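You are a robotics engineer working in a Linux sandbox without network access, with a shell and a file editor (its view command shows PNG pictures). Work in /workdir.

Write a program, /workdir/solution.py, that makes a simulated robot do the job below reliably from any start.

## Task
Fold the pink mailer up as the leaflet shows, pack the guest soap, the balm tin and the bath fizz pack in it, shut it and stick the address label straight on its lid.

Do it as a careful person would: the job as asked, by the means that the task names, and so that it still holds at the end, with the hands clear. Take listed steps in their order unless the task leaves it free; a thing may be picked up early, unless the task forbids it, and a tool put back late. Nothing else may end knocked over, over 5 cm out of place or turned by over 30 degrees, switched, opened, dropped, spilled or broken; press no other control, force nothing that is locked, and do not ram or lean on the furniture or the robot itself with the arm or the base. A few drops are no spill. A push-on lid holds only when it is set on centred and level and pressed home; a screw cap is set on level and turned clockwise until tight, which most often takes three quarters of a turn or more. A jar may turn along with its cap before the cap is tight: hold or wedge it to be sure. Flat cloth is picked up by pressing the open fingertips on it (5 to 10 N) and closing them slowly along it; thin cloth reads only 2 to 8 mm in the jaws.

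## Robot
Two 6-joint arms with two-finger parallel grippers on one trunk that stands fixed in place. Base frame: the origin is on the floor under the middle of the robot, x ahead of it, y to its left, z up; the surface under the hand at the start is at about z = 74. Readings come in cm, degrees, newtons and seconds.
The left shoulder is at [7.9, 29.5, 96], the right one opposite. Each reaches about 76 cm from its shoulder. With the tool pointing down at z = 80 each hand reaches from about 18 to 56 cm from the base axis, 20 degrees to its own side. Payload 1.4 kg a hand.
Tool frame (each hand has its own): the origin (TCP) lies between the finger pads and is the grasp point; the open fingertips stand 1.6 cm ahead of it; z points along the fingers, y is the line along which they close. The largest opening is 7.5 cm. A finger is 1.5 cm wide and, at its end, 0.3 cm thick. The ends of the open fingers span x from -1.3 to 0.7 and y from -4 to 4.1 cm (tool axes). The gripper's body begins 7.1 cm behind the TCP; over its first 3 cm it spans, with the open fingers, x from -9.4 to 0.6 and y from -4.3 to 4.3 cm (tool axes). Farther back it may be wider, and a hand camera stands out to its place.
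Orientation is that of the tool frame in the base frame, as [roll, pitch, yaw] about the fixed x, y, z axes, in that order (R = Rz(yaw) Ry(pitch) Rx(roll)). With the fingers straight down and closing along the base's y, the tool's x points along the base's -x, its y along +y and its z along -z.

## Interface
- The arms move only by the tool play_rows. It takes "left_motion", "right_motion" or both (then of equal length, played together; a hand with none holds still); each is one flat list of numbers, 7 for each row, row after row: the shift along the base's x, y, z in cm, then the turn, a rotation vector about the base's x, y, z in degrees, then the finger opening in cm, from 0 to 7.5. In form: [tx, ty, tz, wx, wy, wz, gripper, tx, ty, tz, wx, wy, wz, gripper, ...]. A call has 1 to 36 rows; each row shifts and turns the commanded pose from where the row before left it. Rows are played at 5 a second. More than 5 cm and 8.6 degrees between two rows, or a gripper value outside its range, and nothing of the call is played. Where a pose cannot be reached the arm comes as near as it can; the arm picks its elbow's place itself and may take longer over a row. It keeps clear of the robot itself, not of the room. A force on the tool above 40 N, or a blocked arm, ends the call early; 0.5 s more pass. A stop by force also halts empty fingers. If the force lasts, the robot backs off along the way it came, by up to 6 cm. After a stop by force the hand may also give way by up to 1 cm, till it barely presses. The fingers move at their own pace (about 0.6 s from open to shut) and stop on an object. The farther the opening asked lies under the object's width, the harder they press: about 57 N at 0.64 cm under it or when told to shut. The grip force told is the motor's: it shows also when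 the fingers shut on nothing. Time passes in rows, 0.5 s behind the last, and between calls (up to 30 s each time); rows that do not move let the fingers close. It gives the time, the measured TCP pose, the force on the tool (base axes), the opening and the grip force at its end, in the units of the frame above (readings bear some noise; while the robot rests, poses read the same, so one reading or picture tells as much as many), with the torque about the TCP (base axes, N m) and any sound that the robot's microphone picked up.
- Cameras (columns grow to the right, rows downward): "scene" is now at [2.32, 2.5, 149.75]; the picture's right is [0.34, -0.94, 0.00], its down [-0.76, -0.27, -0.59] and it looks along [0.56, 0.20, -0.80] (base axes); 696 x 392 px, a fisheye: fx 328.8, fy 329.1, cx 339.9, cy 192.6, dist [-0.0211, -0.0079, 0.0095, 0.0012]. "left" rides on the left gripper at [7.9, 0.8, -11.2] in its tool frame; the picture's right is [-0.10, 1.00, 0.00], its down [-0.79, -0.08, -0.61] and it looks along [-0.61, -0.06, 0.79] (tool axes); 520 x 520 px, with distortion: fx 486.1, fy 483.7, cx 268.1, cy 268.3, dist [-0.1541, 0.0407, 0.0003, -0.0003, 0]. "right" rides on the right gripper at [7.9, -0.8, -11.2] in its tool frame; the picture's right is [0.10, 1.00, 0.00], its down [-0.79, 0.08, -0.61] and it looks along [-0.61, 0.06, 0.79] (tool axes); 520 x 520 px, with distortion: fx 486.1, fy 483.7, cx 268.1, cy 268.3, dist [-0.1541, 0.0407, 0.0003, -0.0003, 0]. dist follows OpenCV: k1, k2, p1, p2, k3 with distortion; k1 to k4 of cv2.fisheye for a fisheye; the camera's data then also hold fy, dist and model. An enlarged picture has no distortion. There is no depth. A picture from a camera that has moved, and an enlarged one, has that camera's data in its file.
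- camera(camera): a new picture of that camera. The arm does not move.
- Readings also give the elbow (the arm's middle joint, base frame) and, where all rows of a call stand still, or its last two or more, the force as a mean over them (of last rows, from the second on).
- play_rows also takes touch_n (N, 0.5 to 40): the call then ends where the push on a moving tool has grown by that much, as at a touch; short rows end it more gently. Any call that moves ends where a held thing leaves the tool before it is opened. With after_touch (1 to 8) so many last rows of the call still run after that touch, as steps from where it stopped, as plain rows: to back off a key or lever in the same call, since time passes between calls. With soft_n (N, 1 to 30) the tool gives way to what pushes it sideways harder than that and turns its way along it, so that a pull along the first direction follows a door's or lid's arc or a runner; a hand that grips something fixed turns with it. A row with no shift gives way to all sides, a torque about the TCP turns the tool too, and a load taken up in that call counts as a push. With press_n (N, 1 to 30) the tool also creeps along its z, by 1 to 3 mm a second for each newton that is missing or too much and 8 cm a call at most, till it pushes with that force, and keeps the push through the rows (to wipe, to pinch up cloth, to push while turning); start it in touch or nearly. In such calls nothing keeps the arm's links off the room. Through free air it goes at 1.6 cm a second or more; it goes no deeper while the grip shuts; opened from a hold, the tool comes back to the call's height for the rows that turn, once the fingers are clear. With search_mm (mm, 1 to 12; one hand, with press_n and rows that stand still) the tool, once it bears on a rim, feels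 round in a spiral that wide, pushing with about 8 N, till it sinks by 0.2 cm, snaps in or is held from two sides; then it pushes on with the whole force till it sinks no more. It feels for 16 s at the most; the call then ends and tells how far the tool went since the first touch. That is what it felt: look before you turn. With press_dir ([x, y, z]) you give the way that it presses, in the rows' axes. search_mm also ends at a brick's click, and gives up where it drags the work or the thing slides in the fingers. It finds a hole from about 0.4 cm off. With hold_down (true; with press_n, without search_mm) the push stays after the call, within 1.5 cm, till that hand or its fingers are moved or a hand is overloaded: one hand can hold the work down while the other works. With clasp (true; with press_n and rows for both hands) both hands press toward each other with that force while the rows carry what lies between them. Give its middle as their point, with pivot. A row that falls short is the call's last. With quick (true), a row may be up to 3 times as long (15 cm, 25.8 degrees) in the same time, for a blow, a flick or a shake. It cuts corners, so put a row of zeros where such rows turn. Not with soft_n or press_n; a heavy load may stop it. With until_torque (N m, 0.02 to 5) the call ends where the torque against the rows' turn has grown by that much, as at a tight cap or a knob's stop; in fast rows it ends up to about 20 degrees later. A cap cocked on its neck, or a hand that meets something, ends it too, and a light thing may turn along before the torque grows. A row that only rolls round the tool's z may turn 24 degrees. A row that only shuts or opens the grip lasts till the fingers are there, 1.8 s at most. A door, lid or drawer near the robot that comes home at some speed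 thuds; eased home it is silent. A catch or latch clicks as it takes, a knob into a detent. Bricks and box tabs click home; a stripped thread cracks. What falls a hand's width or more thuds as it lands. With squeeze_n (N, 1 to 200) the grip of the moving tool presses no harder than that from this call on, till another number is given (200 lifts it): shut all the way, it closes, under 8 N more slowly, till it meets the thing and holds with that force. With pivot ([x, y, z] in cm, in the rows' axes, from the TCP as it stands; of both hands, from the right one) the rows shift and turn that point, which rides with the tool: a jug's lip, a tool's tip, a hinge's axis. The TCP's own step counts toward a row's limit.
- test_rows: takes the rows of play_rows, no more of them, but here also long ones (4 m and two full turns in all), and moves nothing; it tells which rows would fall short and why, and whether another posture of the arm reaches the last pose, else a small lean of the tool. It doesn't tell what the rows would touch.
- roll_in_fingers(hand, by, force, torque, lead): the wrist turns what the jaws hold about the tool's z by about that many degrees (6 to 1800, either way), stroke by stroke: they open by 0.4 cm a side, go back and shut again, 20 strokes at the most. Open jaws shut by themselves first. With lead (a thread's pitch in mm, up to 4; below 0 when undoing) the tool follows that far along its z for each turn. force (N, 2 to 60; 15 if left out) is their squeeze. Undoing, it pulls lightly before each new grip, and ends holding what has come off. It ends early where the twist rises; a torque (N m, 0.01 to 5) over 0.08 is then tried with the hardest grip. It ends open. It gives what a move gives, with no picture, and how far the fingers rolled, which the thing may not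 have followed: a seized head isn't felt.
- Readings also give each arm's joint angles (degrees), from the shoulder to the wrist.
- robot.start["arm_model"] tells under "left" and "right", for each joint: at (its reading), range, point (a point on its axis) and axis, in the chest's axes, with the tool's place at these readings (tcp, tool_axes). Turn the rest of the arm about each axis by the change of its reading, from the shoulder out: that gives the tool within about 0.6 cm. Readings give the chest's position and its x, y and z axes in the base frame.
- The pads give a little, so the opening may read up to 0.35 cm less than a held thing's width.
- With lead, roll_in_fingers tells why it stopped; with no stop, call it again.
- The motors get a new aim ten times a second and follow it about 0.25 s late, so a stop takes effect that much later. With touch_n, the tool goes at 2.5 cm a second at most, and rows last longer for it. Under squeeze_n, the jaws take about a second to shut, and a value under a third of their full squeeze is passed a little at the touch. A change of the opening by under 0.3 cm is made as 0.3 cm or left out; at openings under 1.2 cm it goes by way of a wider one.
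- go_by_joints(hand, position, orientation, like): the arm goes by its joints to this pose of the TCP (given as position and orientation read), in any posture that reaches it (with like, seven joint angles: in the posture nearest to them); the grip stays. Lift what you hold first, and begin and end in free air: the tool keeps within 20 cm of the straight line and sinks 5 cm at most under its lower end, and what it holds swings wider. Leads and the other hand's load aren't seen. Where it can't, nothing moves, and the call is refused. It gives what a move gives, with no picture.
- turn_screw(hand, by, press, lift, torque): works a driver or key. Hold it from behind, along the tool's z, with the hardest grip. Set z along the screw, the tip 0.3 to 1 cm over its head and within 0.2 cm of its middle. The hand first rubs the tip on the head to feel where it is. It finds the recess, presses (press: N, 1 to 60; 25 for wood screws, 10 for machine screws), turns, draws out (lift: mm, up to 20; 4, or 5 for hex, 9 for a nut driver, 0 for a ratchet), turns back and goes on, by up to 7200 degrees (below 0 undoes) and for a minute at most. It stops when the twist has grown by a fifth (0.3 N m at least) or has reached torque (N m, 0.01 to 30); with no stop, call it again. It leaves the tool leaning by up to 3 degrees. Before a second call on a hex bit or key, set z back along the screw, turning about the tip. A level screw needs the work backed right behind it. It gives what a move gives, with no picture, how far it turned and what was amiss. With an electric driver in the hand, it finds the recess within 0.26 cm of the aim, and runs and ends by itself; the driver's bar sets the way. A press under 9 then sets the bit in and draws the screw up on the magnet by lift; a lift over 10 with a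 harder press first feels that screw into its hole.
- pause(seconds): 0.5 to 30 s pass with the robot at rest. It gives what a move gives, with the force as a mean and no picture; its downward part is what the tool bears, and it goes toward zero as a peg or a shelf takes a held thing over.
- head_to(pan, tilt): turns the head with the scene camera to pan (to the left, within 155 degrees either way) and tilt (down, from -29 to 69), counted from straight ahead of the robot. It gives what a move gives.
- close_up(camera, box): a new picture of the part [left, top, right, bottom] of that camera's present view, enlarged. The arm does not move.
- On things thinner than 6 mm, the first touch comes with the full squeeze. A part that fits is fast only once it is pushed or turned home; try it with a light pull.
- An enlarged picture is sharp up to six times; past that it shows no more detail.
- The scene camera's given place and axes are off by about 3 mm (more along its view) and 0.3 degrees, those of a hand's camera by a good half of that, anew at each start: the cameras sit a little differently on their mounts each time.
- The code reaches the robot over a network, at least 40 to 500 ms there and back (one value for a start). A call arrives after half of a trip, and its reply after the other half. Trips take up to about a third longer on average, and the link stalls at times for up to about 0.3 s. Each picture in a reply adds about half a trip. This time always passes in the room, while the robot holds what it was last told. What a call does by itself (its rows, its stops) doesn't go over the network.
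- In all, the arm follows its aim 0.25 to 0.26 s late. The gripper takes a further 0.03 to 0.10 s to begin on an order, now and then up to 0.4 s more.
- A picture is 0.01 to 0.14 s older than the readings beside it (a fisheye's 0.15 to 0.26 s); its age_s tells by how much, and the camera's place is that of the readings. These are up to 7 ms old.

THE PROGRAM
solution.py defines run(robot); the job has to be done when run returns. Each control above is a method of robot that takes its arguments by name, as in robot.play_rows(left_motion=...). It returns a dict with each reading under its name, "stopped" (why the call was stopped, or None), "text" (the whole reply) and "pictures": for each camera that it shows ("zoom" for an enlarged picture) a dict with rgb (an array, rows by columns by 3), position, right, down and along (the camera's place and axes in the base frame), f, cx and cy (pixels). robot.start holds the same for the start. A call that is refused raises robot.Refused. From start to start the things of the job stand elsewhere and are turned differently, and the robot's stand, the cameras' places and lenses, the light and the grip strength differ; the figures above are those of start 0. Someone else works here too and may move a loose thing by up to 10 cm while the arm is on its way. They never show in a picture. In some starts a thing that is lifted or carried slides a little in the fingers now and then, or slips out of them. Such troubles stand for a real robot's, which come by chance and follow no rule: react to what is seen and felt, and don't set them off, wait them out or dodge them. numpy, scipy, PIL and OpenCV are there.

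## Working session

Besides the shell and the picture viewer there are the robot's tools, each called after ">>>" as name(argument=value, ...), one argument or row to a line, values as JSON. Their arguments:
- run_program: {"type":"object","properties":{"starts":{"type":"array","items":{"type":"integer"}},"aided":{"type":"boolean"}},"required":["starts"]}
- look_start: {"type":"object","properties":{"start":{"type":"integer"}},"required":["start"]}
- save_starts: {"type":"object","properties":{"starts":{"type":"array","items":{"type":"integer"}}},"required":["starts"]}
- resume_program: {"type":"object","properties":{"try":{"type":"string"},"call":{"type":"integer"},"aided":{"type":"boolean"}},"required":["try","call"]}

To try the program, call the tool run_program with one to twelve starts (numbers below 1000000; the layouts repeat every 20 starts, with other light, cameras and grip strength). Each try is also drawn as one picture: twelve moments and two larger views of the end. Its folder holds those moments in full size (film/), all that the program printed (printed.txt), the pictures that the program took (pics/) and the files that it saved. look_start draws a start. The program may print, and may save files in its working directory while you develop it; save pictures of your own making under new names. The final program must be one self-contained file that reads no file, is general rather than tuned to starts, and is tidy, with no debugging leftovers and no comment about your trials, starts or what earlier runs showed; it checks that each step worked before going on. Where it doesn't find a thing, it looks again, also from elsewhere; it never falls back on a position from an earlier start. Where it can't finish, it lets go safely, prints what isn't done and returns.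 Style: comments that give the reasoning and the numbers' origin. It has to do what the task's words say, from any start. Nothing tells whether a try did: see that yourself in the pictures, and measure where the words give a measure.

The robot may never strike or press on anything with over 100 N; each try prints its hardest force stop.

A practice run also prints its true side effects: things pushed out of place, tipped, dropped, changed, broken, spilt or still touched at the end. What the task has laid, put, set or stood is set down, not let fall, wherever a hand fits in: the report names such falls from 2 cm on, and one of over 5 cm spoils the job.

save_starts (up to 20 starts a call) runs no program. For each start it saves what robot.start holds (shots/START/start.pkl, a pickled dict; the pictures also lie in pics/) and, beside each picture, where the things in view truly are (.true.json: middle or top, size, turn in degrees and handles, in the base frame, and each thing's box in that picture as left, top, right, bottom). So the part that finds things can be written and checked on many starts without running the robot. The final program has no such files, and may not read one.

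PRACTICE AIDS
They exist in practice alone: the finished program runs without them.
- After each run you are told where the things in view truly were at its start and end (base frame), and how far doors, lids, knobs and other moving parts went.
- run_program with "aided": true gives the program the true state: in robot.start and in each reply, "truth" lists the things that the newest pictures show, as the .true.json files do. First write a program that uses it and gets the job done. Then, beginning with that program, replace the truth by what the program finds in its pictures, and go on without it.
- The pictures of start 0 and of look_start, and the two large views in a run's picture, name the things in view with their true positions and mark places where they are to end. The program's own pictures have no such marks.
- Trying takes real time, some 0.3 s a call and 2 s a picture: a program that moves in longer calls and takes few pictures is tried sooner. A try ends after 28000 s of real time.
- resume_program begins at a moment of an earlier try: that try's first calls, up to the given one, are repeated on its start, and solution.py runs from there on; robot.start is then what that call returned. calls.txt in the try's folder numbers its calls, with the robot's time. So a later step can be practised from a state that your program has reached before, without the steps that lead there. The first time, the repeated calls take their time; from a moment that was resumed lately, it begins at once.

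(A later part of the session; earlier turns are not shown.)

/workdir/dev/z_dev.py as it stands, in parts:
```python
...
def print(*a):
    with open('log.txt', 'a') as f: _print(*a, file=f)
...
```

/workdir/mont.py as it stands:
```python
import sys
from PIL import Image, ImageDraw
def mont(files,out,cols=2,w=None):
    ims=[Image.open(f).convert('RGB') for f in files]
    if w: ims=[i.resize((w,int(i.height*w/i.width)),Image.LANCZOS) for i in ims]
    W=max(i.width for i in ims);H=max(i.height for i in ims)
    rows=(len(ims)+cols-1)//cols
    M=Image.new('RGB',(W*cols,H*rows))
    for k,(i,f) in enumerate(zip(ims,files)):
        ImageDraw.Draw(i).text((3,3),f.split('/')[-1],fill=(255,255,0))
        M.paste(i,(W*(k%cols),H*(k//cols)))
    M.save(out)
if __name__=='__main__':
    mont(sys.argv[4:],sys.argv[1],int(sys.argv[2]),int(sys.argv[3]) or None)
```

View /workdir/pics/end_a.png

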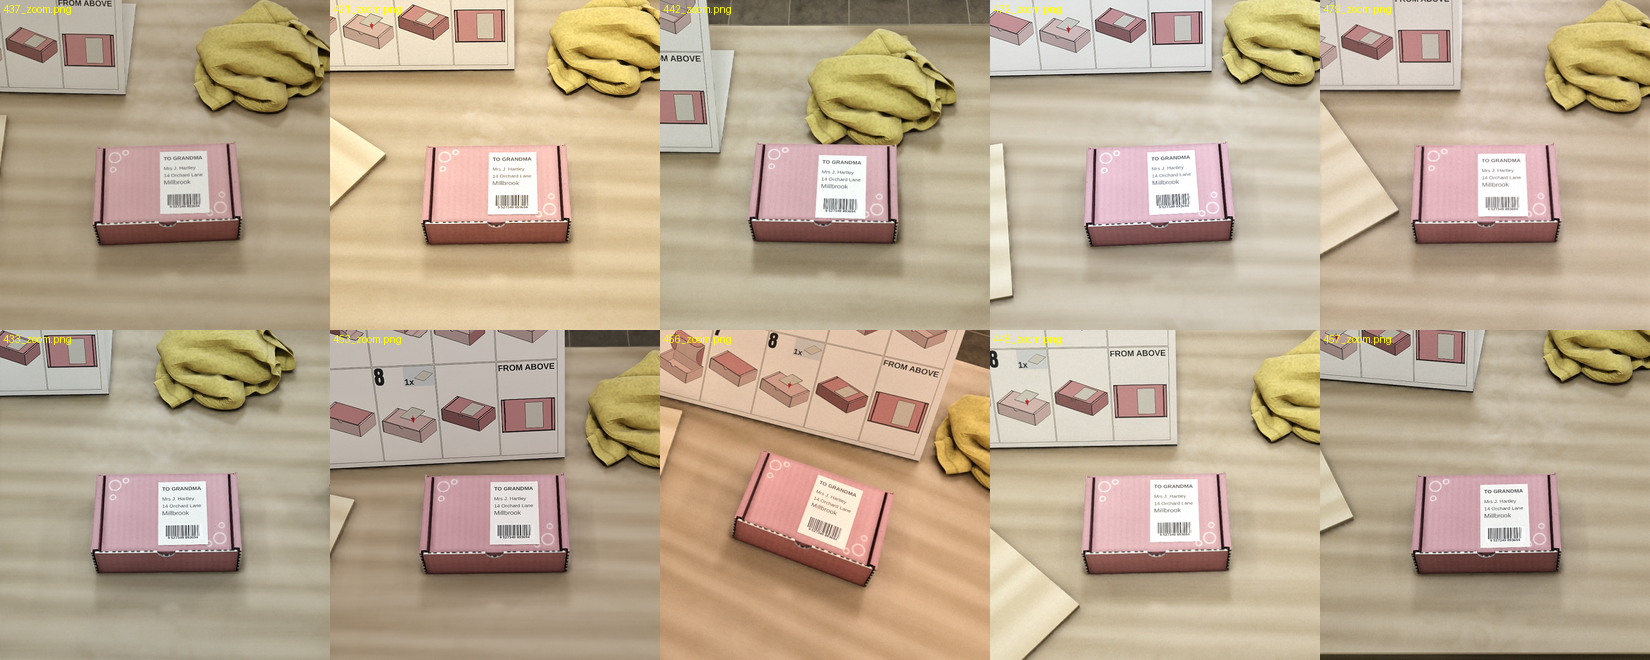

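View /workdir/pics/end_b.png

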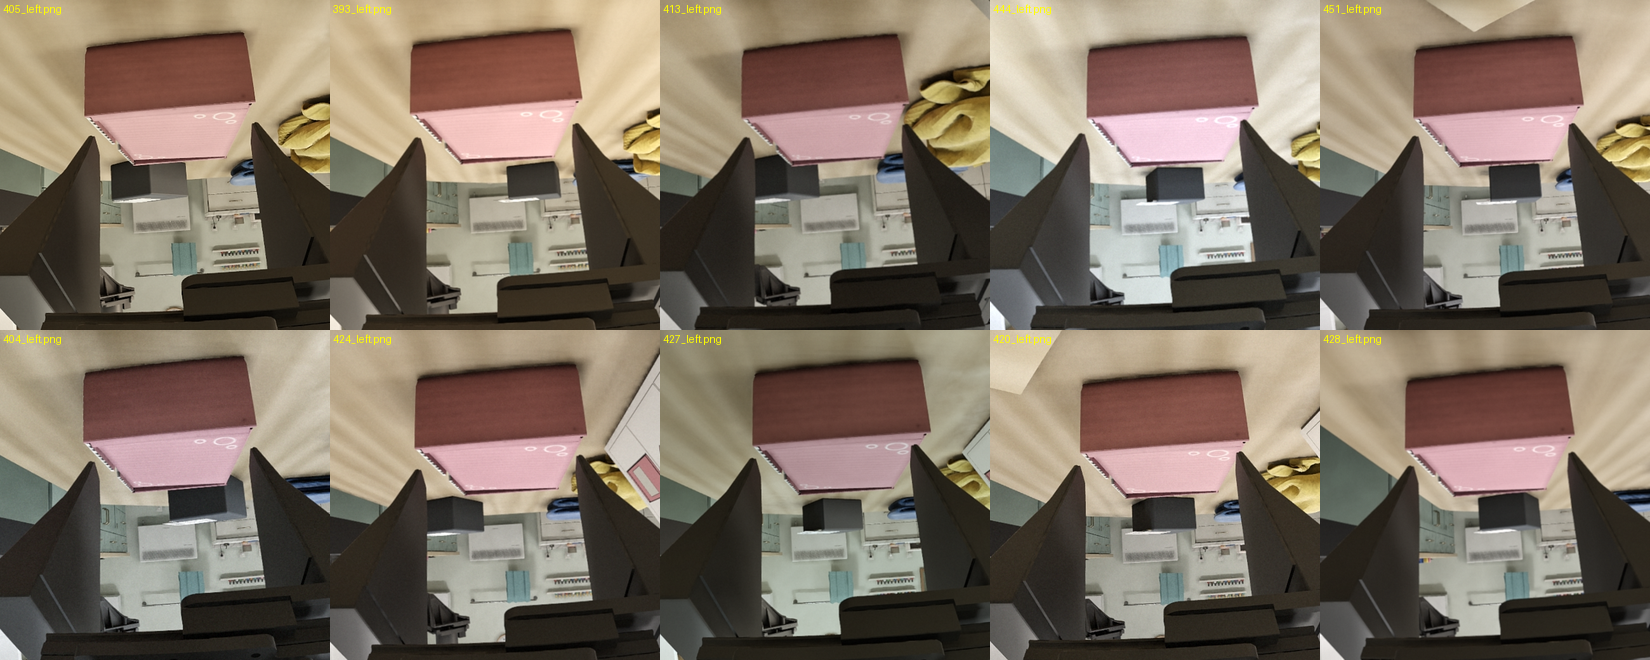

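View /workdir/pics/end_c.png

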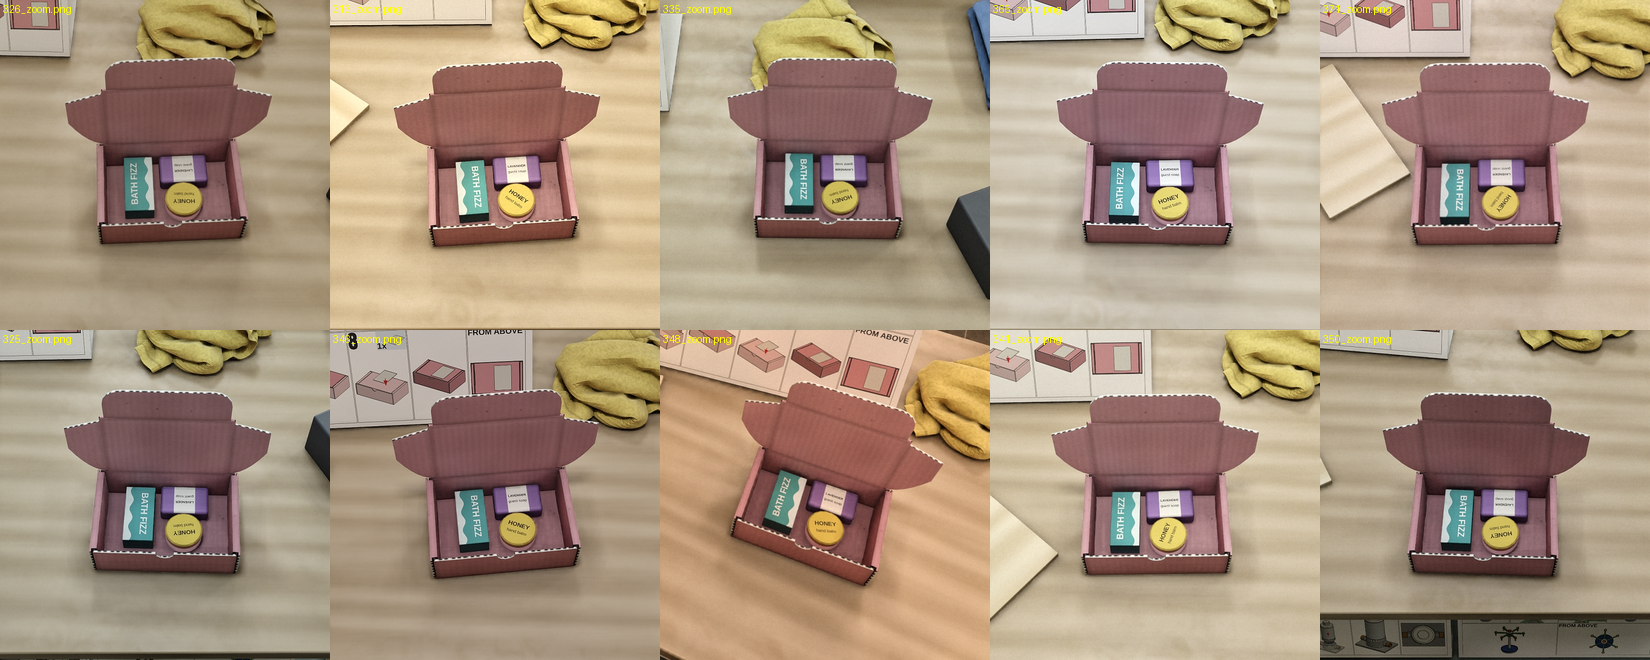

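```bash
cd /workdir; d=runs/153_start119/pics; python3 mont.py pics/m.png 4 330 $d/289_zoom.png $d/304_zoom.png $d/306_left.png $d/319_zoom.png; cmp solution.py runs/153_start119/solution.py && cmp solution.py runs/152_start100/solution.py && echo same file
python3 - <<'EOF'
import ast,re
s=open('solution.py').read(); t=ast.parse(s)
names={n.name for n in ast.walk(t) if isinstance(n,(ast.FunctionDef,ast.ClassDef))}|{x.id for n in t.body if isinstance(n,ast.Assign) for g in n.targets for x in ast.walk(g) if isinstance(x,ast.Name)}
print('unused:',[n for n in names if len(re.findall(r'\b'+n+r'\b',s))<2])
EOF
grep -n "print(\|open(\|truth\|pickle\|import " solution.py | cut -c1-150; grep -h "" runs/15[23]_*/printed.txt | sort | uniq -c
```

```text
same file
unused: []
14:import copy
15:import re
16:from functools import partial
17:from itertools import product
19:import cv2
20:import numpy as np
21:from scipy.optimize import least_squares
22:from scipy.spatial.transform import Rotation as Rot
1865:            print(f"Mishap while trying to {what}: {why}.")
1891:                print(f"The {hand} hand was held up on its way back: {why}.")
1921:                print(f"Mishap while looking around: {why}.")
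2243:        print("The mailer is folded, packed, shut and labelled.")
2245:        print(f"Stopped: {why}. Not done: {', '.join(what for what, _ in stages)}.")
2249:            print(f"The hands could not be cleared: {trouble}.")
      1 Mishap while trying to pack the guest soap: a move ended early: stopped in row 1 (left hand): the held thing left the tool; the commanded pose is now the measured one.
      2 Mishap while trying to roll the left wall: the tabs did not click.
     20 The mailer is folded, packed, shut and labelled.
```

View /workdir/pics/m.png

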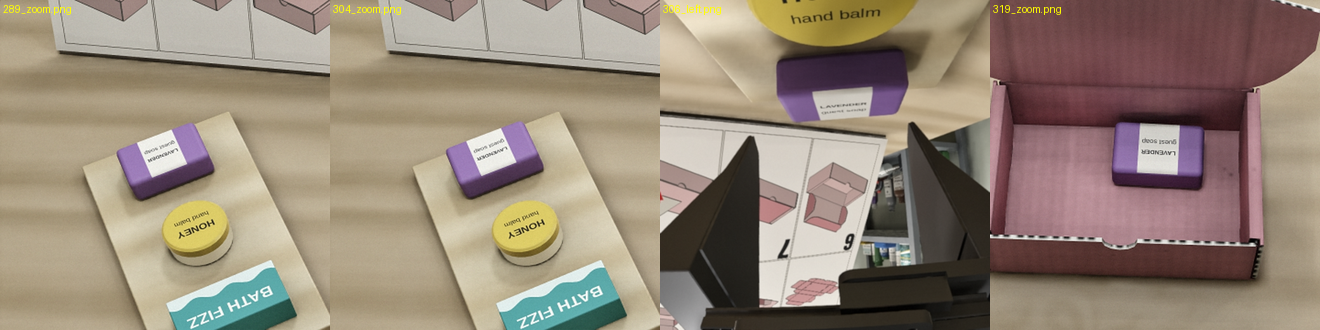

